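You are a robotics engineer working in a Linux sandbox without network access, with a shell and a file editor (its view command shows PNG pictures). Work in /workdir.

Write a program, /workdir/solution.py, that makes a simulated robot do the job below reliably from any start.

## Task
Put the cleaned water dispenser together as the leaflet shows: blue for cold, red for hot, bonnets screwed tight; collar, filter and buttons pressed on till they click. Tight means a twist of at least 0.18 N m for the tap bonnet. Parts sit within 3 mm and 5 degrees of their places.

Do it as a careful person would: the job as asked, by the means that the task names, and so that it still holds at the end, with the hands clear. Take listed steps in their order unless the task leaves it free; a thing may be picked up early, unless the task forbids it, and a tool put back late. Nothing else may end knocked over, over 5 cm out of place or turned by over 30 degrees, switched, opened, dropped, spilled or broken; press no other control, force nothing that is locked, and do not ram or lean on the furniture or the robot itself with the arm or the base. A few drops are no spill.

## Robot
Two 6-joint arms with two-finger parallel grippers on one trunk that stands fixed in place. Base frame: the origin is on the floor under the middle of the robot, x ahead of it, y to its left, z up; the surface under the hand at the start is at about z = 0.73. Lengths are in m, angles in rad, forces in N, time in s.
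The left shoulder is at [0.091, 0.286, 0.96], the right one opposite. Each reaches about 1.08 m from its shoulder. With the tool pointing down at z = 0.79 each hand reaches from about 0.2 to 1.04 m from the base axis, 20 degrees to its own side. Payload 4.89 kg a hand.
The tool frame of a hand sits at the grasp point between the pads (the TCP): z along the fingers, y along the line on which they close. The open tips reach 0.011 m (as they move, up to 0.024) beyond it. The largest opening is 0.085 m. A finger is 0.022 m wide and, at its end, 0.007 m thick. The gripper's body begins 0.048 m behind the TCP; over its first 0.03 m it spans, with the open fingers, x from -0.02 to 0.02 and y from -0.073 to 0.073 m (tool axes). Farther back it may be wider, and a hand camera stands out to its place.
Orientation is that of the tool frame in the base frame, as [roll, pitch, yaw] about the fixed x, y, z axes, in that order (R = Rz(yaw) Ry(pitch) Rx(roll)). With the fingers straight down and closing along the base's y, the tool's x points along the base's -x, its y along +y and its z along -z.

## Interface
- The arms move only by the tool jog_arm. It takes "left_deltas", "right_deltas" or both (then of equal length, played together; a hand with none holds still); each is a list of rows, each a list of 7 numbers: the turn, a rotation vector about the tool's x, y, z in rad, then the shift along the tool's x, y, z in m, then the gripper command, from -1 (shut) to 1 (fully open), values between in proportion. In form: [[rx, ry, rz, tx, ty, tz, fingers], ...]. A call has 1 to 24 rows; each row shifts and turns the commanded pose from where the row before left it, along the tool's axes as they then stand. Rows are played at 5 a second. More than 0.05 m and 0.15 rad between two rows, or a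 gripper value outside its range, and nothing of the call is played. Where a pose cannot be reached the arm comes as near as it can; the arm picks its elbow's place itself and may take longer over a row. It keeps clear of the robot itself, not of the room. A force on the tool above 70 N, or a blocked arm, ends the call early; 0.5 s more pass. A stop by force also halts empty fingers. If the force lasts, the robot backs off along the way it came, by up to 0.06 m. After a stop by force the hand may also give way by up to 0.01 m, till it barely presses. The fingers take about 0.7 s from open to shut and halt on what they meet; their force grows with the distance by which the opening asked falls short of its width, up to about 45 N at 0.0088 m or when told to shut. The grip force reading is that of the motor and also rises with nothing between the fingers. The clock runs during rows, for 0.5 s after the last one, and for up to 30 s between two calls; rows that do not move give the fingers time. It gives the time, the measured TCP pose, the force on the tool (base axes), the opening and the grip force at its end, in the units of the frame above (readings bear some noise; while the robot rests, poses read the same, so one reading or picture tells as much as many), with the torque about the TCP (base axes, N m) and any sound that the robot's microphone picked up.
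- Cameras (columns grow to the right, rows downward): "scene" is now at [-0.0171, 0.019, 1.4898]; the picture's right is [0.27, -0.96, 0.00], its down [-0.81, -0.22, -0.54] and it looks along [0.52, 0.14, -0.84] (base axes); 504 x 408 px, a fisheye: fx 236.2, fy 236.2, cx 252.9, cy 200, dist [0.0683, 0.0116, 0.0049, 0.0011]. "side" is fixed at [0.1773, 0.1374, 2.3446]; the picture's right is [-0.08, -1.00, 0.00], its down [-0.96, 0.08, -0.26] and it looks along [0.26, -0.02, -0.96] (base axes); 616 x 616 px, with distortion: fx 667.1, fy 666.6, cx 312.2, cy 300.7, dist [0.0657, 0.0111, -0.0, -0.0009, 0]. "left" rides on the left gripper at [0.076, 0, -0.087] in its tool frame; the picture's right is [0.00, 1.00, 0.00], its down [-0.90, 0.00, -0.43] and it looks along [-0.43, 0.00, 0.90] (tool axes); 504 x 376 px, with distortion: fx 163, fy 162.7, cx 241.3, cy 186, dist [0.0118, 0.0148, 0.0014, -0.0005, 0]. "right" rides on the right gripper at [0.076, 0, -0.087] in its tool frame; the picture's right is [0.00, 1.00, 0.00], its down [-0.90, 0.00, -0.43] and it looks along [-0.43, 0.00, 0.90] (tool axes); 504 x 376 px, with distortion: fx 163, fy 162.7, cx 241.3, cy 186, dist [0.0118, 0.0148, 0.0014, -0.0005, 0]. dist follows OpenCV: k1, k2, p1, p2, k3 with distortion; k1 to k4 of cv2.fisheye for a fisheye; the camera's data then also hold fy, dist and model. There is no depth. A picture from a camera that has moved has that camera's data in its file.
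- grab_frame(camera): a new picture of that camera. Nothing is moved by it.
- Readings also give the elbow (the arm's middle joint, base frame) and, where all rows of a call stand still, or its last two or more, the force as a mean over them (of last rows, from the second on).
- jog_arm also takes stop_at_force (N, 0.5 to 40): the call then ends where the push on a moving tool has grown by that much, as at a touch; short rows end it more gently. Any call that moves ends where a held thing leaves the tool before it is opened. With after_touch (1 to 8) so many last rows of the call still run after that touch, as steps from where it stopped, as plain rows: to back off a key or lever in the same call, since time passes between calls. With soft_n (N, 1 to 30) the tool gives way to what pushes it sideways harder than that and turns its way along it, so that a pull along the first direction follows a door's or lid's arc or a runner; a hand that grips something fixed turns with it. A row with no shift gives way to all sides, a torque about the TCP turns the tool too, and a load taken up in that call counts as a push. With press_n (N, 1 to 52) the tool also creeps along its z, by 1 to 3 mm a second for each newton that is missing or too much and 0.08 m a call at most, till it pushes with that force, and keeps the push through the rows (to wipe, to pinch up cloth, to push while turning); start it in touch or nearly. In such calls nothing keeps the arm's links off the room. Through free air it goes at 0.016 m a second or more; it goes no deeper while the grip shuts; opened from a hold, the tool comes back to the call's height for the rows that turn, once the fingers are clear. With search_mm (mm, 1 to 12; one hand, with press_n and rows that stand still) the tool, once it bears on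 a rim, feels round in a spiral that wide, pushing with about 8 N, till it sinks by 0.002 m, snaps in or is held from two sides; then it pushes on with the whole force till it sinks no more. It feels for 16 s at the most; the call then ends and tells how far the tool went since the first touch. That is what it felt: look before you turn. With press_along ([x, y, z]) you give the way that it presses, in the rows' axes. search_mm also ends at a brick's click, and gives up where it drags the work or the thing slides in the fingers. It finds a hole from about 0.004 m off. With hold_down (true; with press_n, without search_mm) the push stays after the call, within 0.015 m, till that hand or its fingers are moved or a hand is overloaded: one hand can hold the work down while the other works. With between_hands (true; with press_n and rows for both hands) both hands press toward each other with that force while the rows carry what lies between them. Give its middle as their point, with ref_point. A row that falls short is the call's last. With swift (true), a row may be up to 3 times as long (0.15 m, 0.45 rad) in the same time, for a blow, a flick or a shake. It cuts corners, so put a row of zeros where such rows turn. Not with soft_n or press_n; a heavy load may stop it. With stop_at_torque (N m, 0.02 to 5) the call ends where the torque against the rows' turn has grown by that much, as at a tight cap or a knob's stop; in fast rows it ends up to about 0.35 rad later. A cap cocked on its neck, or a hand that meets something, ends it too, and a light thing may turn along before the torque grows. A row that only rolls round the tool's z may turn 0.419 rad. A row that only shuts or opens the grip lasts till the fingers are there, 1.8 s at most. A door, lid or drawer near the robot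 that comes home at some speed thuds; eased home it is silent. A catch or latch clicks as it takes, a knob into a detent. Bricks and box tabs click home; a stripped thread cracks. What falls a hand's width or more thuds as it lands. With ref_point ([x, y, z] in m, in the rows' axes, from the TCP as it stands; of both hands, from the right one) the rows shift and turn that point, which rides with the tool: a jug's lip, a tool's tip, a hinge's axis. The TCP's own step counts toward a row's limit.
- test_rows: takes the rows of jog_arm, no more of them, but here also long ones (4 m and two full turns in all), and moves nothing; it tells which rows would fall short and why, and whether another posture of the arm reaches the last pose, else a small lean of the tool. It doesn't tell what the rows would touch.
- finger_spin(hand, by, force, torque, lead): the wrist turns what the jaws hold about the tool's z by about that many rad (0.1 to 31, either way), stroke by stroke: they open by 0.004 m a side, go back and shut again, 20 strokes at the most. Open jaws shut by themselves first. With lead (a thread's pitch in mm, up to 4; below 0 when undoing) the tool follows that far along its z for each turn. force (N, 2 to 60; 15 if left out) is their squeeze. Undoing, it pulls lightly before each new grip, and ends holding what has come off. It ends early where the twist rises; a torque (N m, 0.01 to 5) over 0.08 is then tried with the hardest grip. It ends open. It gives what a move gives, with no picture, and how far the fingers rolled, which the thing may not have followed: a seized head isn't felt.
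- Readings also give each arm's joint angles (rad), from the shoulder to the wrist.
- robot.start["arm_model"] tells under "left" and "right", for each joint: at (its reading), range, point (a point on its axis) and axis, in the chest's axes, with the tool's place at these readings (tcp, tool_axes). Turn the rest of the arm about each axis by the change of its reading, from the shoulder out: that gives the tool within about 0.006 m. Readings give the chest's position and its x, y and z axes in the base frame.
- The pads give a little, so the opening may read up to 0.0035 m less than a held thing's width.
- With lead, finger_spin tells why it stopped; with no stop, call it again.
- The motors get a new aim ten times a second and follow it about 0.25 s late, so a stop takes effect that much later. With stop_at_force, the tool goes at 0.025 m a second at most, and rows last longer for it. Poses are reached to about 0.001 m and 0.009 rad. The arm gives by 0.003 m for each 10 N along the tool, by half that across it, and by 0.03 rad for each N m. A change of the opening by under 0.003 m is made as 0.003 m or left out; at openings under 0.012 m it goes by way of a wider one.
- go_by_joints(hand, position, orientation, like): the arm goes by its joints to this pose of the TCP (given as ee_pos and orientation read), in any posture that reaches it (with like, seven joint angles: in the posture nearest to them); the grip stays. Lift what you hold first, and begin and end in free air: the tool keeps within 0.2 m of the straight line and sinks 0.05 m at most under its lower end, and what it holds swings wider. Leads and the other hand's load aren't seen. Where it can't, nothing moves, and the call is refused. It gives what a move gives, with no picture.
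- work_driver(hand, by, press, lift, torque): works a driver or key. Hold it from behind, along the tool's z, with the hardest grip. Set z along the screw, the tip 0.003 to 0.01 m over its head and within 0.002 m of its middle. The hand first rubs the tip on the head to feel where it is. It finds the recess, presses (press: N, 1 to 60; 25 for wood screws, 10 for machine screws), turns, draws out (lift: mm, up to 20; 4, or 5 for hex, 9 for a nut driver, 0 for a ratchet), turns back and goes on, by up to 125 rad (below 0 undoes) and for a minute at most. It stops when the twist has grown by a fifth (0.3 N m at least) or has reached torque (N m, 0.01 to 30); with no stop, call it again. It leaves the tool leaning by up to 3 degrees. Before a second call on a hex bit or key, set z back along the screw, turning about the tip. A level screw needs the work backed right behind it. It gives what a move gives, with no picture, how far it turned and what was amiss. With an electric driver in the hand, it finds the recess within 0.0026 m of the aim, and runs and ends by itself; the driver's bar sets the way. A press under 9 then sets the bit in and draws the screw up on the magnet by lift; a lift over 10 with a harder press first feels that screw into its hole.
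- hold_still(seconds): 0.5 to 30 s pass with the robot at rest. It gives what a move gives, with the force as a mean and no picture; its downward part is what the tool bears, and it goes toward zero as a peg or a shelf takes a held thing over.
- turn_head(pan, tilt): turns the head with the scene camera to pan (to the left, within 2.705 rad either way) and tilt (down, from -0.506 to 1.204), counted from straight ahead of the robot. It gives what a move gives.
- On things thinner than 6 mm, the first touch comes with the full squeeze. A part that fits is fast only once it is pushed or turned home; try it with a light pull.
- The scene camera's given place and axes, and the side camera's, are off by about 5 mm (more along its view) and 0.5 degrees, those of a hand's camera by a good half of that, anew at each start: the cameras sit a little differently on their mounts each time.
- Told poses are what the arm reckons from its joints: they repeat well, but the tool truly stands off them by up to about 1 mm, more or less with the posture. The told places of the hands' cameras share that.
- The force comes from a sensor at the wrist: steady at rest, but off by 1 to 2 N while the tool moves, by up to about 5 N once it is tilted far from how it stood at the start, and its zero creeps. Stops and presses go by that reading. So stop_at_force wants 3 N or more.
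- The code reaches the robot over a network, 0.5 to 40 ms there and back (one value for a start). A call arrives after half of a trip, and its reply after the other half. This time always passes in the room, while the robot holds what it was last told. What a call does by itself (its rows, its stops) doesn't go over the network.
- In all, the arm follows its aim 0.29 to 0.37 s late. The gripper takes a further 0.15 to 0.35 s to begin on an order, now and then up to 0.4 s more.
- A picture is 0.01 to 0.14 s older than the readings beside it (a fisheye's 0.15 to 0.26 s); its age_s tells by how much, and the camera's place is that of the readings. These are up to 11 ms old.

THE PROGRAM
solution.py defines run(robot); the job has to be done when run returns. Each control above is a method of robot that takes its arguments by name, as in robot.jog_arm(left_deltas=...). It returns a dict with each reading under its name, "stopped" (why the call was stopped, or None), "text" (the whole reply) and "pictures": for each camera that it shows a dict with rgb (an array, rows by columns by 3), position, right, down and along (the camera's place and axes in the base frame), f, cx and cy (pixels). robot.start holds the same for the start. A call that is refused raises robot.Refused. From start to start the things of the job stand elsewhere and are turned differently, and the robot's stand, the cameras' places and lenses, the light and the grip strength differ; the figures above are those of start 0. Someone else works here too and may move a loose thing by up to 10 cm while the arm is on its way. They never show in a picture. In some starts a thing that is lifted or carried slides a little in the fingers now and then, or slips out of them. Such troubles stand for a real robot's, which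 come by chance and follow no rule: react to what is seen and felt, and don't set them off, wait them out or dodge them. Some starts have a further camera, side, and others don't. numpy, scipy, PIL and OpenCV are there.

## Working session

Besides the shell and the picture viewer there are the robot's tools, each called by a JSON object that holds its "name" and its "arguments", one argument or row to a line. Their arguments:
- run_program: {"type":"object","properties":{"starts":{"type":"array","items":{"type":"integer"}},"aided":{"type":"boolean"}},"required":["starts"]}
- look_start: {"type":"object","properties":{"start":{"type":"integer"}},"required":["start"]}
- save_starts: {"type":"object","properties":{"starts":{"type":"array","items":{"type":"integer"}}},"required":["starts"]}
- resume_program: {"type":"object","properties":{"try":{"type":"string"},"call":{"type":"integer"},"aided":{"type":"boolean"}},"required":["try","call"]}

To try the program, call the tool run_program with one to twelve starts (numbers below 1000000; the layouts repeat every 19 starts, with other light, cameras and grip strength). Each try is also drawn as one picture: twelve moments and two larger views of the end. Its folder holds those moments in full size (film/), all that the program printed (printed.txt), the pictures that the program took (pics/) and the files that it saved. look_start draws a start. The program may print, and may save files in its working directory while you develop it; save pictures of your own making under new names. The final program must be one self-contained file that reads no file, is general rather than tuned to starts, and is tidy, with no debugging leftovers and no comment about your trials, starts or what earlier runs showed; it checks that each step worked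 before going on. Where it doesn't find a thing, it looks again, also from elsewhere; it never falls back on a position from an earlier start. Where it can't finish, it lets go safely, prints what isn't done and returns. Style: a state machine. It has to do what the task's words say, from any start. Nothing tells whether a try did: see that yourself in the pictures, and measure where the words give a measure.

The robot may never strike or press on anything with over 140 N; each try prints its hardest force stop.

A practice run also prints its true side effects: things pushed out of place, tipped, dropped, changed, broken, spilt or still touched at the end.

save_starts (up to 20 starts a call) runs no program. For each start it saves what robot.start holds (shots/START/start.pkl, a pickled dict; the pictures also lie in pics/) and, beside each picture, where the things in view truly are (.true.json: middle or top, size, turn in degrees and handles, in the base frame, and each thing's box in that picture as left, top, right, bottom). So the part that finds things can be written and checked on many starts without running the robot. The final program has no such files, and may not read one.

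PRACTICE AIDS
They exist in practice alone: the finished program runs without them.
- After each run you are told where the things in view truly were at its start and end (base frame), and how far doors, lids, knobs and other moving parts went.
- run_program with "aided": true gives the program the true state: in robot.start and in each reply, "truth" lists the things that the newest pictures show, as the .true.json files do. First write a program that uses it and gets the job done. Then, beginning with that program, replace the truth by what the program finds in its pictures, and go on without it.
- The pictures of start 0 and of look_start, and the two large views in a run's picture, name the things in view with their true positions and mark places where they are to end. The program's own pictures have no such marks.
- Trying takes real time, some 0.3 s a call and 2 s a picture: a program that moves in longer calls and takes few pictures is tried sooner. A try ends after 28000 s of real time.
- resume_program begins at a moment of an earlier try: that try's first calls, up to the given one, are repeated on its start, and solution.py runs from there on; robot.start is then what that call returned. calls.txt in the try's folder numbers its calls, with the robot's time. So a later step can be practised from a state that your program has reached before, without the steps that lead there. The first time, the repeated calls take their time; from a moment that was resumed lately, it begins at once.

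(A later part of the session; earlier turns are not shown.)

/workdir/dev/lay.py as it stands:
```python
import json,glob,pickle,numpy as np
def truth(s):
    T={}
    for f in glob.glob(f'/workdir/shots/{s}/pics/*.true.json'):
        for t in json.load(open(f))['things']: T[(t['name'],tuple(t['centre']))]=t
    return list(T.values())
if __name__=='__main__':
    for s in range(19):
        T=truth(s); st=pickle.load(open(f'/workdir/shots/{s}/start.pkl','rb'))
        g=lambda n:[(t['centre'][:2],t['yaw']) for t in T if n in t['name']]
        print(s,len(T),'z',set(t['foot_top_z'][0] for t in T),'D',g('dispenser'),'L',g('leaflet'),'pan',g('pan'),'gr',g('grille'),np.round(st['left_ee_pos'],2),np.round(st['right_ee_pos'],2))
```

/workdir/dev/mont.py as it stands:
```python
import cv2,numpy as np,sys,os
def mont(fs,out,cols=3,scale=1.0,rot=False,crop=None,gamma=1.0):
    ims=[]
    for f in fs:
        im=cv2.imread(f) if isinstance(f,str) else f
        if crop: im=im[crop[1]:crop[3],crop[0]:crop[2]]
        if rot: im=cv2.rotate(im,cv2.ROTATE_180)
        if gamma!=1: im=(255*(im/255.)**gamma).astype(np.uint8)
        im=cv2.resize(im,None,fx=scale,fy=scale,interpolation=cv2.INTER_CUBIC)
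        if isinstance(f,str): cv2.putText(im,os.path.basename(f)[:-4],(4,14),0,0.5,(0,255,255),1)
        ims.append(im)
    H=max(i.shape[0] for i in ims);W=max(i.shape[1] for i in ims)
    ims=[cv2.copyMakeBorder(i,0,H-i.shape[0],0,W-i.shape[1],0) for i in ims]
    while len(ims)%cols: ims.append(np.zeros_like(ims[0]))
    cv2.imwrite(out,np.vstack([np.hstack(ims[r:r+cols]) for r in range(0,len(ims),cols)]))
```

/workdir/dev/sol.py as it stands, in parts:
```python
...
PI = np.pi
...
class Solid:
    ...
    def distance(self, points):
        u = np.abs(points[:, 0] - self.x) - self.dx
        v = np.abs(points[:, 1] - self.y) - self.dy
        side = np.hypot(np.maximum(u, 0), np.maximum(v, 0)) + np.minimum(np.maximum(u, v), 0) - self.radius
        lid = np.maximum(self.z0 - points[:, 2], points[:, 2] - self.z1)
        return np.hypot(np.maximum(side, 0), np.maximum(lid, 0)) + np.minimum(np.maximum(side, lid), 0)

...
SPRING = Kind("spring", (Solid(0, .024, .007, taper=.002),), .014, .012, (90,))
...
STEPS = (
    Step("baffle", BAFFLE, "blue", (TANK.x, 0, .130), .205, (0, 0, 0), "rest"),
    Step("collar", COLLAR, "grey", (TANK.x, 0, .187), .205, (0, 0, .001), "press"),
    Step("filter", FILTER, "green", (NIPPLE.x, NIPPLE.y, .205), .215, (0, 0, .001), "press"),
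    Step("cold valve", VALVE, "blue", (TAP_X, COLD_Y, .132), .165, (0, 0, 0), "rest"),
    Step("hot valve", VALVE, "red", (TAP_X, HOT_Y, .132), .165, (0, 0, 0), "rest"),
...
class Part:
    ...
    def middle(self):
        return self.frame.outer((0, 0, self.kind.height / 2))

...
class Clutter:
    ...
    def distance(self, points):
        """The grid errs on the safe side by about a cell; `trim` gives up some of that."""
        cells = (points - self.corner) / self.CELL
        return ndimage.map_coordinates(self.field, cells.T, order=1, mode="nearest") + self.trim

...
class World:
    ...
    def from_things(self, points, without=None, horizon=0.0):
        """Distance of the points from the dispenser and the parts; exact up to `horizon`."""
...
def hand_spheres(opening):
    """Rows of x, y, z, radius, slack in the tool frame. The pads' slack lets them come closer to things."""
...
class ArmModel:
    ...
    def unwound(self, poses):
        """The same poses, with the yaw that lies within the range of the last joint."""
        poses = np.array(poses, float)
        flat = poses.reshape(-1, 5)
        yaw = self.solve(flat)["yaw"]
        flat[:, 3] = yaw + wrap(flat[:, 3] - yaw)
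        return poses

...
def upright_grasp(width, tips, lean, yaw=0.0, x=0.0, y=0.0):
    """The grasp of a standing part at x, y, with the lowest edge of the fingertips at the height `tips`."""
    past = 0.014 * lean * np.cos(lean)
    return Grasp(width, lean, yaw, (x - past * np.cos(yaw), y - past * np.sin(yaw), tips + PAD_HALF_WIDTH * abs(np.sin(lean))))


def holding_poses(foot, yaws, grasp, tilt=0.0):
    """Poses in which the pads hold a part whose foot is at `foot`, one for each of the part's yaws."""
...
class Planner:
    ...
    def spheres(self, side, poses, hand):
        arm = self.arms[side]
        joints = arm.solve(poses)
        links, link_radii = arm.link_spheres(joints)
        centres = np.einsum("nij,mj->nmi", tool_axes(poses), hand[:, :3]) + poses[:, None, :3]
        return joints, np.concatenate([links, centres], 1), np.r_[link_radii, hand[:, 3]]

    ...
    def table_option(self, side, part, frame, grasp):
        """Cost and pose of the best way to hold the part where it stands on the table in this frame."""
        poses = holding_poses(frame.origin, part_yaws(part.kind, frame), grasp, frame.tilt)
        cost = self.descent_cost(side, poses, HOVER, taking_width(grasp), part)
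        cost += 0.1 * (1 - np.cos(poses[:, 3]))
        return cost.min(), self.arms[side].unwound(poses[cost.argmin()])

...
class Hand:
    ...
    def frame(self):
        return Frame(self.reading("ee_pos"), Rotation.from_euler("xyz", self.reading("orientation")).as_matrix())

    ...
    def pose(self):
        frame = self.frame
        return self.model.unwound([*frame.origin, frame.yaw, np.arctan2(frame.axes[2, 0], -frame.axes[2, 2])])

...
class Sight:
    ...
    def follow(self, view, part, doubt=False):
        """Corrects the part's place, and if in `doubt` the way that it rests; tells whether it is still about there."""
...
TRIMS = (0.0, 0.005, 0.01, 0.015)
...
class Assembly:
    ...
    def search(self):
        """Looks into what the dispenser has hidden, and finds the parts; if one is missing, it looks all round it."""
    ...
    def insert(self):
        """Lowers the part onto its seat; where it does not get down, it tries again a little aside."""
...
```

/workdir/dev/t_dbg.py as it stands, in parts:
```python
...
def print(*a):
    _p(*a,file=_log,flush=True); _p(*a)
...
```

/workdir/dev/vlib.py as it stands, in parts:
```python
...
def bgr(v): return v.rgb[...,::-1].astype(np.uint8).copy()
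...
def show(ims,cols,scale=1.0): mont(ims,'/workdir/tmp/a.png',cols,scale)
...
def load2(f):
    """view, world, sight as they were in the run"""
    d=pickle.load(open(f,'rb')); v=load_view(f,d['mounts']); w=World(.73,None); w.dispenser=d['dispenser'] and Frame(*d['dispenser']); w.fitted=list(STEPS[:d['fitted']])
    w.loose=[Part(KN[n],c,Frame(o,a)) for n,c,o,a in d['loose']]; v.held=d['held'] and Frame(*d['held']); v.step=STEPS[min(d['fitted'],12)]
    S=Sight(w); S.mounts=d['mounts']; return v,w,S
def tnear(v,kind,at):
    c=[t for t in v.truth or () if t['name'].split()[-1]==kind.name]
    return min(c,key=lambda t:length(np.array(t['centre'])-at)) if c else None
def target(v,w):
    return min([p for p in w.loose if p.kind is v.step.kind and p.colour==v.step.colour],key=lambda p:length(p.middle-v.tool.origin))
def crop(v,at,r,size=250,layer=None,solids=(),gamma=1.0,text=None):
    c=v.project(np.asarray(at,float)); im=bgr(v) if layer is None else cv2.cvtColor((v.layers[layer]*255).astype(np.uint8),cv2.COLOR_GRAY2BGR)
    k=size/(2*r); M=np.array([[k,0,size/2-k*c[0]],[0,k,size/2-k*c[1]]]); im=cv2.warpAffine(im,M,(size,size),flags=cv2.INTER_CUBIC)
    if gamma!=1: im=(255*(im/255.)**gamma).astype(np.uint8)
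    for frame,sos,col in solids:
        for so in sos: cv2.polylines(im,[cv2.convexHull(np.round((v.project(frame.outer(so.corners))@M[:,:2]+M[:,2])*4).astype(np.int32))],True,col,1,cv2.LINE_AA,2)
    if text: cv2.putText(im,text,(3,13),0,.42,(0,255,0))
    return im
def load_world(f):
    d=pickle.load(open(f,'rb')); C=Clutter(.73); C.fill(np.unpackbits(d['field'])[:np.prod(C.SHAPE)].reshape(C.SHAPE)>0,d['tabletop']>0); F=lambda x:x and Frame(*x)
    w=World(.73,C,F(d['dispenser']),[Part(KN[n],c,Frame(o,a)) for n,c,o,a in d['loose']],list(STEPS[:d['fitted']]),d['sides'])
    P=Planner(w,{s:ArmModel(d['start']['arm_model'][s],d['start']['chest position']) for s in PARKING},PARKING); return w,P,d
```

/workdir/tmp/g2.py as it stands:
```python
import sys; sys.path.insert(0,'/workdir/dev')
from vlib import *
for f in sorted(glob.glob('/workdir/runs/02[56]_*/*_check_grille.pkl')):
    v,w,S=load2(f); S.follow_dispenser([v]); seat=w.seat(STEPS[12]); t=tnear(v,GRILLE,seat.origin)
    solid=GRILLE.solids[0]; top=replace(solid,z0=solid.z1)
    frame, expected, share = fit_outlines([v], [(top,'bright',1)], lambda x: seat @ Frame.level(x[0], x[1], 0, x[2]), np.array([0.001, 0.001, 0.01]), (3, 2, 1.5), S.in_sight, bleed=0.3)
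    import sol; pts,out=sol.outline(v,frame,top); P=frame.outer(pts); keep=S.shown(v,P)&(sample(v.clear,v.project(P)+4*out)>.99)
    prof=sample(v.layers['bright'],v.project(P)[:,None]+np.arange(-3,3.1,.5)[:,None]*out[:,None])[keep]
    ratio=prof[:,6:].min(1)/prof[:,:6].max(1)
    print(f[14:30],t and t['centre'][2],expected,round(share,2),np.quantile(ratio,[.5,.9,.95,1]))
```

View /workdir/runs/026_start156/film.png

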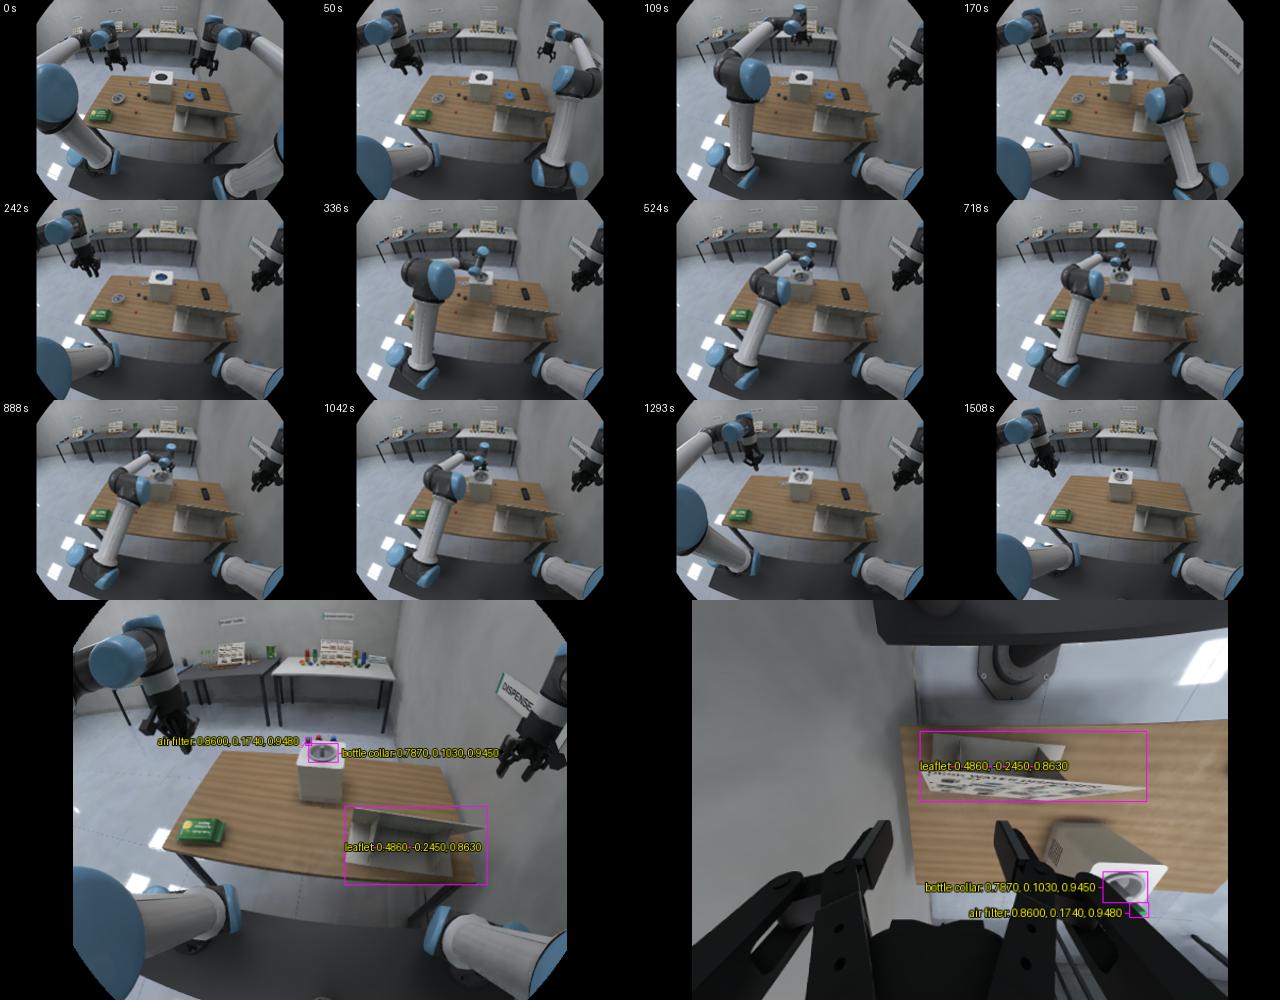

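```bash
cd /workdir/dev; export OMP_NUM_THREADS=1 OPENBLAS_NUM_THREADS=1; grep -E ' t [0-9]+ cpu' ../logs/026_start156.txt; cat > /workdir/tmp/g4.py <<'E'
import sys; sys.path.insert(0,'/workdir/dev')
from vlib import *
w,P,d=load_world(sorted(glob.glob('/workdir/runs/026_start156/world*search.pk'))[-1]); w.loose=[]
ims=[]
for f in sorted(glob.glob('/workdir/runs/026_start156/06[2-9]*.pkl'))+sorted(glob.glob('/workdir/runs/026_start156/05[6-8]*.pkl')):
    v,_,S=load2(f); r=v.read
    t=[t for t in v.truth or () if 'leaflet' in t['name']]
    fr=v.tool; pose=P.arms[v.side].unwound([*fr.origin, fr.yaw, np.arctan2(fr.axes[2, 0], -fr.axes[2, 2])])
    j,c,rad=P.spheres(v.side,pose[None],hand_spheres(round(v.opening,3))); g=w.clutter.distance(c[0])-rad; k=g.argmin()
    print(os.path.basename(f),v.side,pose,'gap',round(g[k],3),k,c[0][k],rad[k], t and t[0]['centre'])
    if '063' in f or '066' in f or '064' in f: ims.append(bgr(v))
print(t)
h=(w.clutter.field<0).sum(2); im=cv2.applyColorMap(np.clip(h*9,0,255).astype(np.uint8),cv2.COLORMAP_JET); im[w.clutter.tabletop==0]//=2
ims.append(cv2.resize(im[::-1,::-1],(504,376),interpolation=cv2.INTER_NEAREST)); show(ims,2)
E
python /workdir/tmp/g4.py
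```

```text
baffle t 144 cpu 18 right cost 1.2 lean 10 10 
collar t 250 cpu 20 left cost 0.1 lean 0 0 
filter t 311 cpu 22 left cost 2.8 lean 40 40 
cold valve t 376 cpu 23 left cost 1.3 lean 20 20 
hot valve t 437 cpu 24 right cost 3.2 lean 40 40 
cold spring t 496 cpu 25 left cost 2.1 lean 20 20 
hot spring t 550 cpu 27 right cost 5.8 lean 40 40 SPOT spring [99.5 -4.3] tilt 0 -> [50. 10.] tilt 0 w 14
hot spring t 603 cpu 28 left cost 1.3 lean 10 10 
cold bonnet t 649 cpu 29 left cost 5.1 lean -20 -20 
hot bonnet t 922 cpu 31 left cost 5.9 lean -20 -20 
cold button t 1160 cpu 32 right cost 4.3 lean 30 30 
hot button t 1235 cpu 34 left cost 1.2 lean 10 10 
drip pan t 1302 cpu 36 right cost 0.4 lean 0 0 SPOT pan [ 83.4 -33.2] tilt 0 -> [55. 25.] tilt 0 w 58
drip pan t 1362 cpu 46 left cost 1.2 lean 55 55 
grille t 1414 cpu 47 left cost 1.8 lean 55 55 
062_check_spring.pkl left [ 0.93  0.07  0.97 -2.79  0.35] gap 0.188 9 [0.38 0.16 1.15] 0.066 [0.484, -0.243, 0.863]
063_inspect_spring.pkl right [ 0.99 -0.05  0.81 -2.46  0.7 ] gap 0.013 6 [ 0.33 -0.23  1.06] 0.056 []
064_grasp_spring.pkl right [ 0.99 -0.05  0.78 -2.46  0.7 ] gap -0.0 6 [ 0.34 -0.23  1.05] 0.056 []
065_held_spring.pkl right [ 0.99 -0.05  0.77 -2.46  0.71] gap -0.004 6 [ 0.34 -0.23  1.04] 0.056 []
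066_inspect_spring.pkl left [ 0.5   0.1   0.81 -0.    0.18] gap 0.066 111 [0.52 0.04 0.87] 0.006 [0.486, -0.245, 0.863]
067_grasp_spring.pkl left [ 0.5   0.1   0.78 -0.    0.18] gap 0.062 111 [0.52 0.04 0.84] 0.006 [0.486, -0.245, 0.863]
068_held_spring.pkl left [ 0.5   0.1   0.77 -0.    0.18] gap 0.065 111 [0.52 0.04 0.83] 0.006 [0.486, -0.245, 0.863]
069_align_spring.pkl left [0.93 0.14 0.99 2.44 0.17] gap 0.21 12 [0.43 0.37 1.15] 0.066 [0.486, -0.245, 0.863]
056_inspect_spring.pkl left [ 0.64  0.    0.81 -1.56  0.35] gap 0.038 111 [ 0.58 -0.03  0.87] 0.006 [0.484, -0.243, 0.863]
057_grasp_spring.pkl left [ 0.64  0.    0.78 -1.56  0.35] gap 0.024 95 [ 0.59 -0.02  0.81] 0.006 [0.484, -0.243, 0.863]
058_held_spring.pkl left [ 0.64  0.    0.77 -1.56  0.35] gap 0.022 111 [ 0.58 -0.03  0.83] 0.006 [0.484, -0.243, 0.863]
[{'name': 'leaflet', 'centre': [0.484, -0.243, 0.863], 'size': [0.42, 0.193, 0.265], 'yaw': 85.0, 'tilt': 0, 'foot_top_z': [0.73, 0.995]}]
```

View /workdir/tmp/a.png

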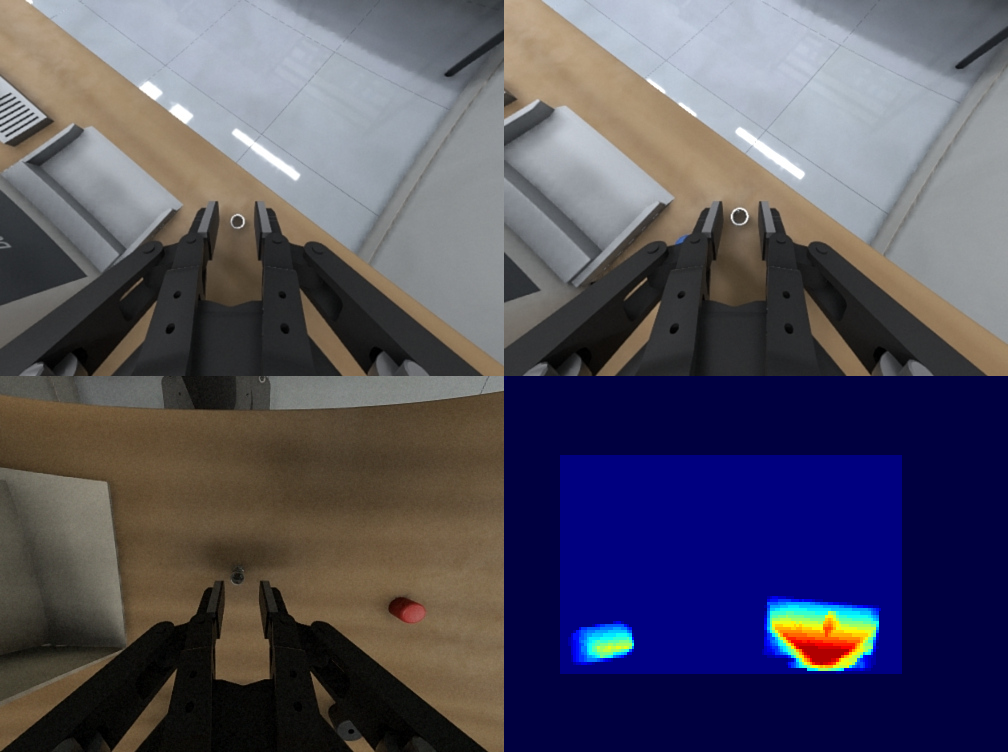

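```bash
cd /workdir/dev; export OMP_NUM_THREADS=1 OPENBLAS_NUM_THREADS=1; sed -i "s/'bright'/'lit'/g" ../tmp/g2.py; python /workdir/tmp/g2.py; cat > /workdir/tmp/g5.py <<'E'
import sys; sys.path.insert(0,'/workdir/dev')
from vlib import *
w,P,d=load_world(sorted(glob.glob('/workdir/runs/026_start156/world*search.pk'))[-1]); w.fitted=list(STEPS[:6])
for st in STEPS[:6]:
    w.loose.remove(min([p for p in w.loose if p.kind is st.kind and p.colour==st.colour],key=lambda p:p.middle[0]))
part=[p for p in w.loose if p.kind is SPRING][0]; print(part.middle)
for trim in TRIMS:
    w.clutter.trim=trim
    print(trim,[(s,l,round(float(P.table_option(s,part,part.frame,upright_grasp(.014,.012,np.radians(l)))[0]),1)) for s in P.arms for l in (-45,-60,30,40,45,50,55,60,65,70)])
E
python /workdir/tmp/g5.py
```

```text
025_start114/260 0.76 109 1.0 [0.23 0.25 0.26 0.38]
025_start118/135 0.76 107 1.0 [0.39 0.49 0.49 0.52]
025_start123/175 0.76 109 1.0 [0.3  0.42 0.44 0.5 ]
025_start134/179 0.76 107 1.0 [0.4  0.46 0.47 0.5 ]
025_start135/150 0.76 110 1.0 [0.26 0.44 0.48 0.65]
025_start140/233 0.76 109 1.0 [0.27 0.41 0.43 0.46]
025_start143/196 0.76 109 1.0 [0.36 0.42 0.43 0.54]
025_start147/238 0.76 106 1.0 [0.34 0.42 0.43 0.47]
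026_start152/121 0.76 108 1.0 [0.25 0.41 0.44 0.56]
026_start153/139 0.76 105 1.0 [0.36 0.45 0.46 0.51]
026_start154/124 0.76 108 1.0 [0.33 0.39 0.39 0.5 ]
026_start155/114 0.76 98 1.0 [0.35 0.4  0.4  0.44]
026_start156/115 0.765 109 0.94 [0.26 0.7  0.8  0.98]
026_start157/155 0.76 100 0.96 [0.37 0.62 0.66 0.96]
026_start158/170 0.765 107 0.82 [0.45 0.86 0.98 1.22]
026_start158/171 0.765 108 0.83 [0.44 0.71 0.98 1.26]
026_start158/173 0.76 109 1.0 [0.37 0.46 0.48 0.59]
026_start159/112 0.765 108 0.74 [0.33 1.17 1.19 1.27]
026_start159/113 0.765 91 0.74 [0.38 0.98 1.   1.02]
026_start159/115 0.76 107 1.0 [0.28 0.41 0.43 0.45]
026_start160/124 0.76 107 1.0 [0.34 0.4  0.42 0.45]
026_start161/111 0.76 109 1.0 [0.41 0.47 0.48 0.52]
026_start162/108 0.76 109 1.0 [0.32 0.36 0.37 0.43]
026_start163/112 0.76 106 1.0 [0.29 0.34 0.35 0.52]
[ 0.99 -0.04  0.74]
0.0 [('left', -45, inf), ('left', -60, inf), ('left', 30, inf), ('left', 40, inf), ('left', 45, inf), ('left', 50, inf), ('left', 55, inf), ('left', 60, inf), ('left', 65, inf), ('left', 70, inf), ('right', -45, inf), ('right', -60, inf), ('right', 30, inf), ('right', 40, inf), ('right', 45, inf), ('right', 50, inf), ('right', 55, inf), ('right', 60, inf), ('right', 65, inf), ('right', 70, inf)]
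0.005 [('left', -45, inf), ('left', -60, inf), ('left', 30, inf), ('left', 40, inf), ('left', 45, inf), ('left', 50, inf), ('left', 55, inf), ('left', 60, inf), ('left', 65, inf), ('left', 70, inf), ('right', -45, inf), ('right', -60, inf), ('right', 30, inf), ('right', 40, inf), ('right', 45, inf), ('right', 50, inf), ('right', 55, inf), ('right', 60, inf), ('right', 65, inf), ('right', 70, inf)]
0.01 [('left', -45, inf), ('left', -60, inf), ('left', 30, inf), ('left', 40, inf), ('left', 45, inf), ('left', 50, inf), ('left', 55, inf), ('left', 60, inf), ('left', 65, inf), ('left', 70, inf), ('right', -45, inf), ('right', -60, inf), ('right', 30, inf), ('right', 40, inf), ('right', 45, inf), ('right', 50, inf), ('right', 55, inf), ('right', 60, inf), ('right', 65, inf), ('right', 70, inf)]
0.015 [('left', -45, inf), ('left', -60, inf), ('left', 30, inf), ('left', 40, inf), ('left', 45, inf), ('left', 50, inf), ('left', 55, inf), ('left', 60, inf), ('left', 65, inf), ('left', 70, inf), ('right', -45, inf), ('right', -60, inf), ('right', 30, inf), ('right', 40, 3.9), ('right', 45, inf), ('right', 50, inf), ('right', 55, inf), ('right', 60, inf), ('right', 65, inf), ('right', 70, inf)]
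```

```bash
cd /workdir/dev; export OMP_NUM_THREADS=1 OPENBLAS_NUM_THREADS=1; cat >> /workdir/tmp/g5.py <<'E'
w.clutter.trim=0
print([(p.kind.name,p.middle[:2]) for p in w.loose])
for s in P.arms:
  for l in (-45,-60,20,30,35,40,45,50,55,60,65,70):
    g=upright_grasp(.014,.012,np.radians(l)); poses=holding_poses(part.frame.origin,np.arange(72)*PI/36,g)
    hand=hand_spheres(.028); j,c,rad=P.spheres(s,poses,hand); ok=j['ease']>0
    if not ok.any(): continue
    pts=c.reshape(-1,3); R=np.tile(rad,72)
    cl=(w.clutter.distance(pts)-R).reshape(72,-1).min(1); th=(w.from_things(pts,part,R+.06)-R).reshape(72,-1).min(1); tb=(pts[:,2]-.73-R).reshape(72,-1).min(1)
    m=np.where(ok,np.minimum(np.minimum(cl,th),tb+.003),-1); k=m.argmax()
    print(s,l,ok.sum(),'yaw',k*5,'clutter %.3f things %.3f table %.3f ease %.2f'%(cl[k],th[k],tb[k],j['ease'][k]))
E
sed -i 's/^for trim in TRIMS:/for trim in ():/' ../tmp/g5.py; python /workdir/tmp/g5.py
```

```text
[ 0.99 -0.04  0.74]
[('pan', array([ 0.83, -0.33])), ('bonnet', array([0.71, 0.24])), ('button', array([0.54, 0.29])), ('bonnet', array([0.75, 0.31])), ('grille', array([0.92, 0.29])), ('button', array([ 0.95, -0.03])), ('spring', array([ 0.99, -0.04]))]
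left -45 13 yaw 325 clutter 0.129 things -0.061 table 0.012 ease 0.34
left -60 15 yaw 295 clutter 0.057 things -0.079 table -0.011 ease 0.05
left 35 4 yaw 135 clutter 0.118 things -0.066 table 0.012 ease 0.02
left 40 8 yaw 140 clutter 0.130 things -0.058 table 0.012 ease 0.20
left 45 9 yaw 145 clutter 0.129 things -0.061 table 0.012 ease 0.10
left 50 11 yaw 130 clutter 0.118 things -0.064 table 0.012 ease 0.30
left 55 10 yaw 185 clutter 0.087 things -0.079 table 0.012 ease 0.09
left 60 10 yaw 115 clutter 0.057 things -0.079 table 0.012 ease 0.05
left 65 7 yaw 120 clutter 0.056 things -0.079 table -0.008 ease 0.12
left 70 4 yaw 180 clutter 0.063 things -0.083 table -0.043 ease 0.01
right -45 21 yaw 35 clutter -0.005 things 0.013 table 0.012 ease 0.46
right -60 22 yaw 30 clutter -0.023 things -0.004 table -0.011 ease 0.04
right 30 13 yaw 210 clutter -0.009 things 0.016 table 0.013 ease 0.13
right 35 16 yaw 210 clutter -0.003 things 0.015 table 0.012 ease 0.12
right 40 17 yaw 215 clutter -0.003 things 0.014 table 0.012 ease 0.20
right 45 17 yaw 215 clutter -0.005 things 0.013 table 0.012 ease 0.18
right 50 17 yaw 215 clutter -0.010 things 0.012 table 0.012 ease 0.16
right 55 16 yaw 210 clutter -0.017 things 0.010 table 0.012 ease 0.06
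right 60 17 yaw 210 clutter -0.023 things -0.004 table 0.007 ease 0.04
right 65 11 yaw 225 clutter -0.052 things -0.025 table -0.014 ease 0.05
right 70 9 yaw 230 clutter -0.061 things -0.049 table -0.038 ease 0.02
```

```bash
cd /workdir/dev; export OMP_NUM_THREADS=1 OPENBLAS_NUM_THREADS=1; sed -i "s/np.quantile(ratio,\[.5,.9,.95,1\])/[round(float(ndimage.median_filter(ratio,k,mode='wrap').max()),2) for k in (5,7,9,13)]/" ../tmp/g2.py; python /workdir/tmp/g2.py; cat > /workdir/tmp/f1.py <<'E'
import sys; sys.path.insert(0,'/workdir/dev')
import sol; L=[]; sol.DEBUG=lambda *a,**k: print(a[:5]) if a[0]=='follow' else 0
from vlib import *
ims=[]
for f in sorted(glob.glob('/workdir/runs/026_start157/*_inspect_spring.pkl'))[:3]:
    v,w,S=load2(f); p=target(v,w); t=tnear(v,SPRING,p.middle); print(f,p.middle,np.degrees(p.frame.tilt),t and t['centre'])
    for layer in (None,'grey','wood'): ims.append(crop(v,p.middle,30,300,layer,[(p.frame,p.kind.solids,(0,255,0))]))
    print(S.follow(v,p,True))
show(ims,3)
E
python /workdir/tmp/f1.py; grep -A2 'cold spring t' ../logs/026_start157.txt; grep -B3 -h 'no longer' ../logs/026_*.txt | grep follow
```

```text
025_start114/260 0.76 109 1.0 [0.27, 0.26, 0.25, 0.25]
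025_start118/135 0.76 107 1.0 [0.49, 0.49, 0.49, 0.49]
025_start123/175 0.76 109 1.0 [0.45, 0.45, 0.44, 0.44]
025_start134/179 0.76 107 1.0 [0.47, 0.46, 0.46, 0.46]
025_start135/150 0.76 110 1.0 [0.48, 0.48, 0.48, 0.47]
025_start140/233 0.76 109 1.0 [0.45, 0.44, 0.44, 0.43]
025_start143/196 0.76 109 1.0 [0.43, 0.43, 0.42, 0.42]
025_start147/238 0.76 106 1.0 [0.43, 0.43, 0.43, 0.42]
026_start152/121 0.76 108 1.0 [0.45, 0.44, 0.43, 0.43]
026_start153/139 0.76 105 1.0 [0.46, 0.46, 0.46, 0.46]
026_start154/124 0.76 108 1.0 [0.39, 0.39, 0.38, 0.38]
026_start155/114 0.76 98 1.0 [0.4, 0.4, 0.4, 0.4]
026_start156/115 0.765 109 0.94 [0.85, 0.83, 0.75, 0.72]
026_start157/155 0.76 100 0.96 [0.73, 0.63, 0.63, 0.63]
026_start158/170 0.765 107 0.82 [1.15, 1.05, 1.03, 0.97]
026_start158/171 0.765 108 0.83 [1.14, 1.04, 1.02, 0.97]
026_start158/173 0.76 109 1.0 [0.5, 0.48, 0.48, 0.47]
026_start159/112 0.765 108 0.74 [1.22, 1.22, 1.2, 1.19]
026_start159/113 0.765 91 0.74 [1.0, 1.0, 1.0, 0.99]
026_start159/115 0.76 107 1.0 [0.44, 0.43, 0.43, 0.43]
026_start160/124 0.76 107 1.0 [0.42, 0.42, 0.42, 0.41]
026_start161/111 0.76 109 1.0 [0.49, 0.48, 0.48, 0.47]
026_start162/108 0.76 109 1.0 [0.37, 0.37, 0.37, 0.37]
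026_start163/112 0.76 106 1.0 [0.35, 0.35, 0.35, 0.34]
/workdir/runs/026_start157/073_inspect_spring.pkl [ 0.76 -0.33  0.74] 0.0 [0.763, -0.336, 0.742]
('follow', 'spring', array([0.73, 0.39, 0.  ]), np.int64(19), np.float64(0.32))
False
/workdir/runs/026_start157/086_inspect_spring.pkl [ 0.76 -0.33  0.74] 0.0 [0.763, -0.336, 0.742]
('follow', 'spring', array([-0.95, -2.34,  0.  ]), np.int64(19), np.float64(0.42))
False
/workdir/runs/026_start157/099_inspect_spring.pkl [ 0.76 -0.33  0.74] 0.0 [0.763, -0.336, 0.742]
('follow', 'spring', array([-1.21,  0.02,  0.  ]), np.int64(19), np.float64(0.37))
False
cold spring t 634 cpu 35 right cost 0.6 lean 0 0 
   follow [-0.8 -2.2  0. ] 19 0.26 err [ 3.7 -0.9 -0. ] 
cold spring: the part is no longer where it was
--
cold spring t 722 cpu 41 right cost 0.6 lean 0 0 
   follow [ 1.  -0.6  0. ] 19 0.42 err [1.2 0.9 0. ] 
cold spring: the part is no longer where it was
--
cold spring t 809 cpu 47 right cost 0.6 lean 0 0 
   follow [-1. -1.  0.] 19 0.47 err [2.4 0.5 0. ] 
   follow [ 2.  -0.3  0. ] 24 0.54 err [0.4 0.4 0. ] 
   follow [0. 0. 0.] 71 0.0 err [ 68.7 -63.3  -0.4] 
   follow [0. 0. 0.] 71 0.0 err [-33.6 -91.4  -0.5] 
   follow [-3.2  1.8  0. ] 74 0.03 err [ 33.7 -49.4   0.1] 
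   follow [-0.8 -2.2  0. ] 19 0.26 err [ 3.7 -0.9 -0. ] 
   follow [ 1.  -0.6  0. ] 19 0.42 err [1.2 0.9 0. ] 
   follow [0. 0. 0.] 28 0.0 err [16.  80.7 -0.4] 
   follow [0. 0. 0.] 32 0.0 err [-75.5  21.4  -0. ] 
```

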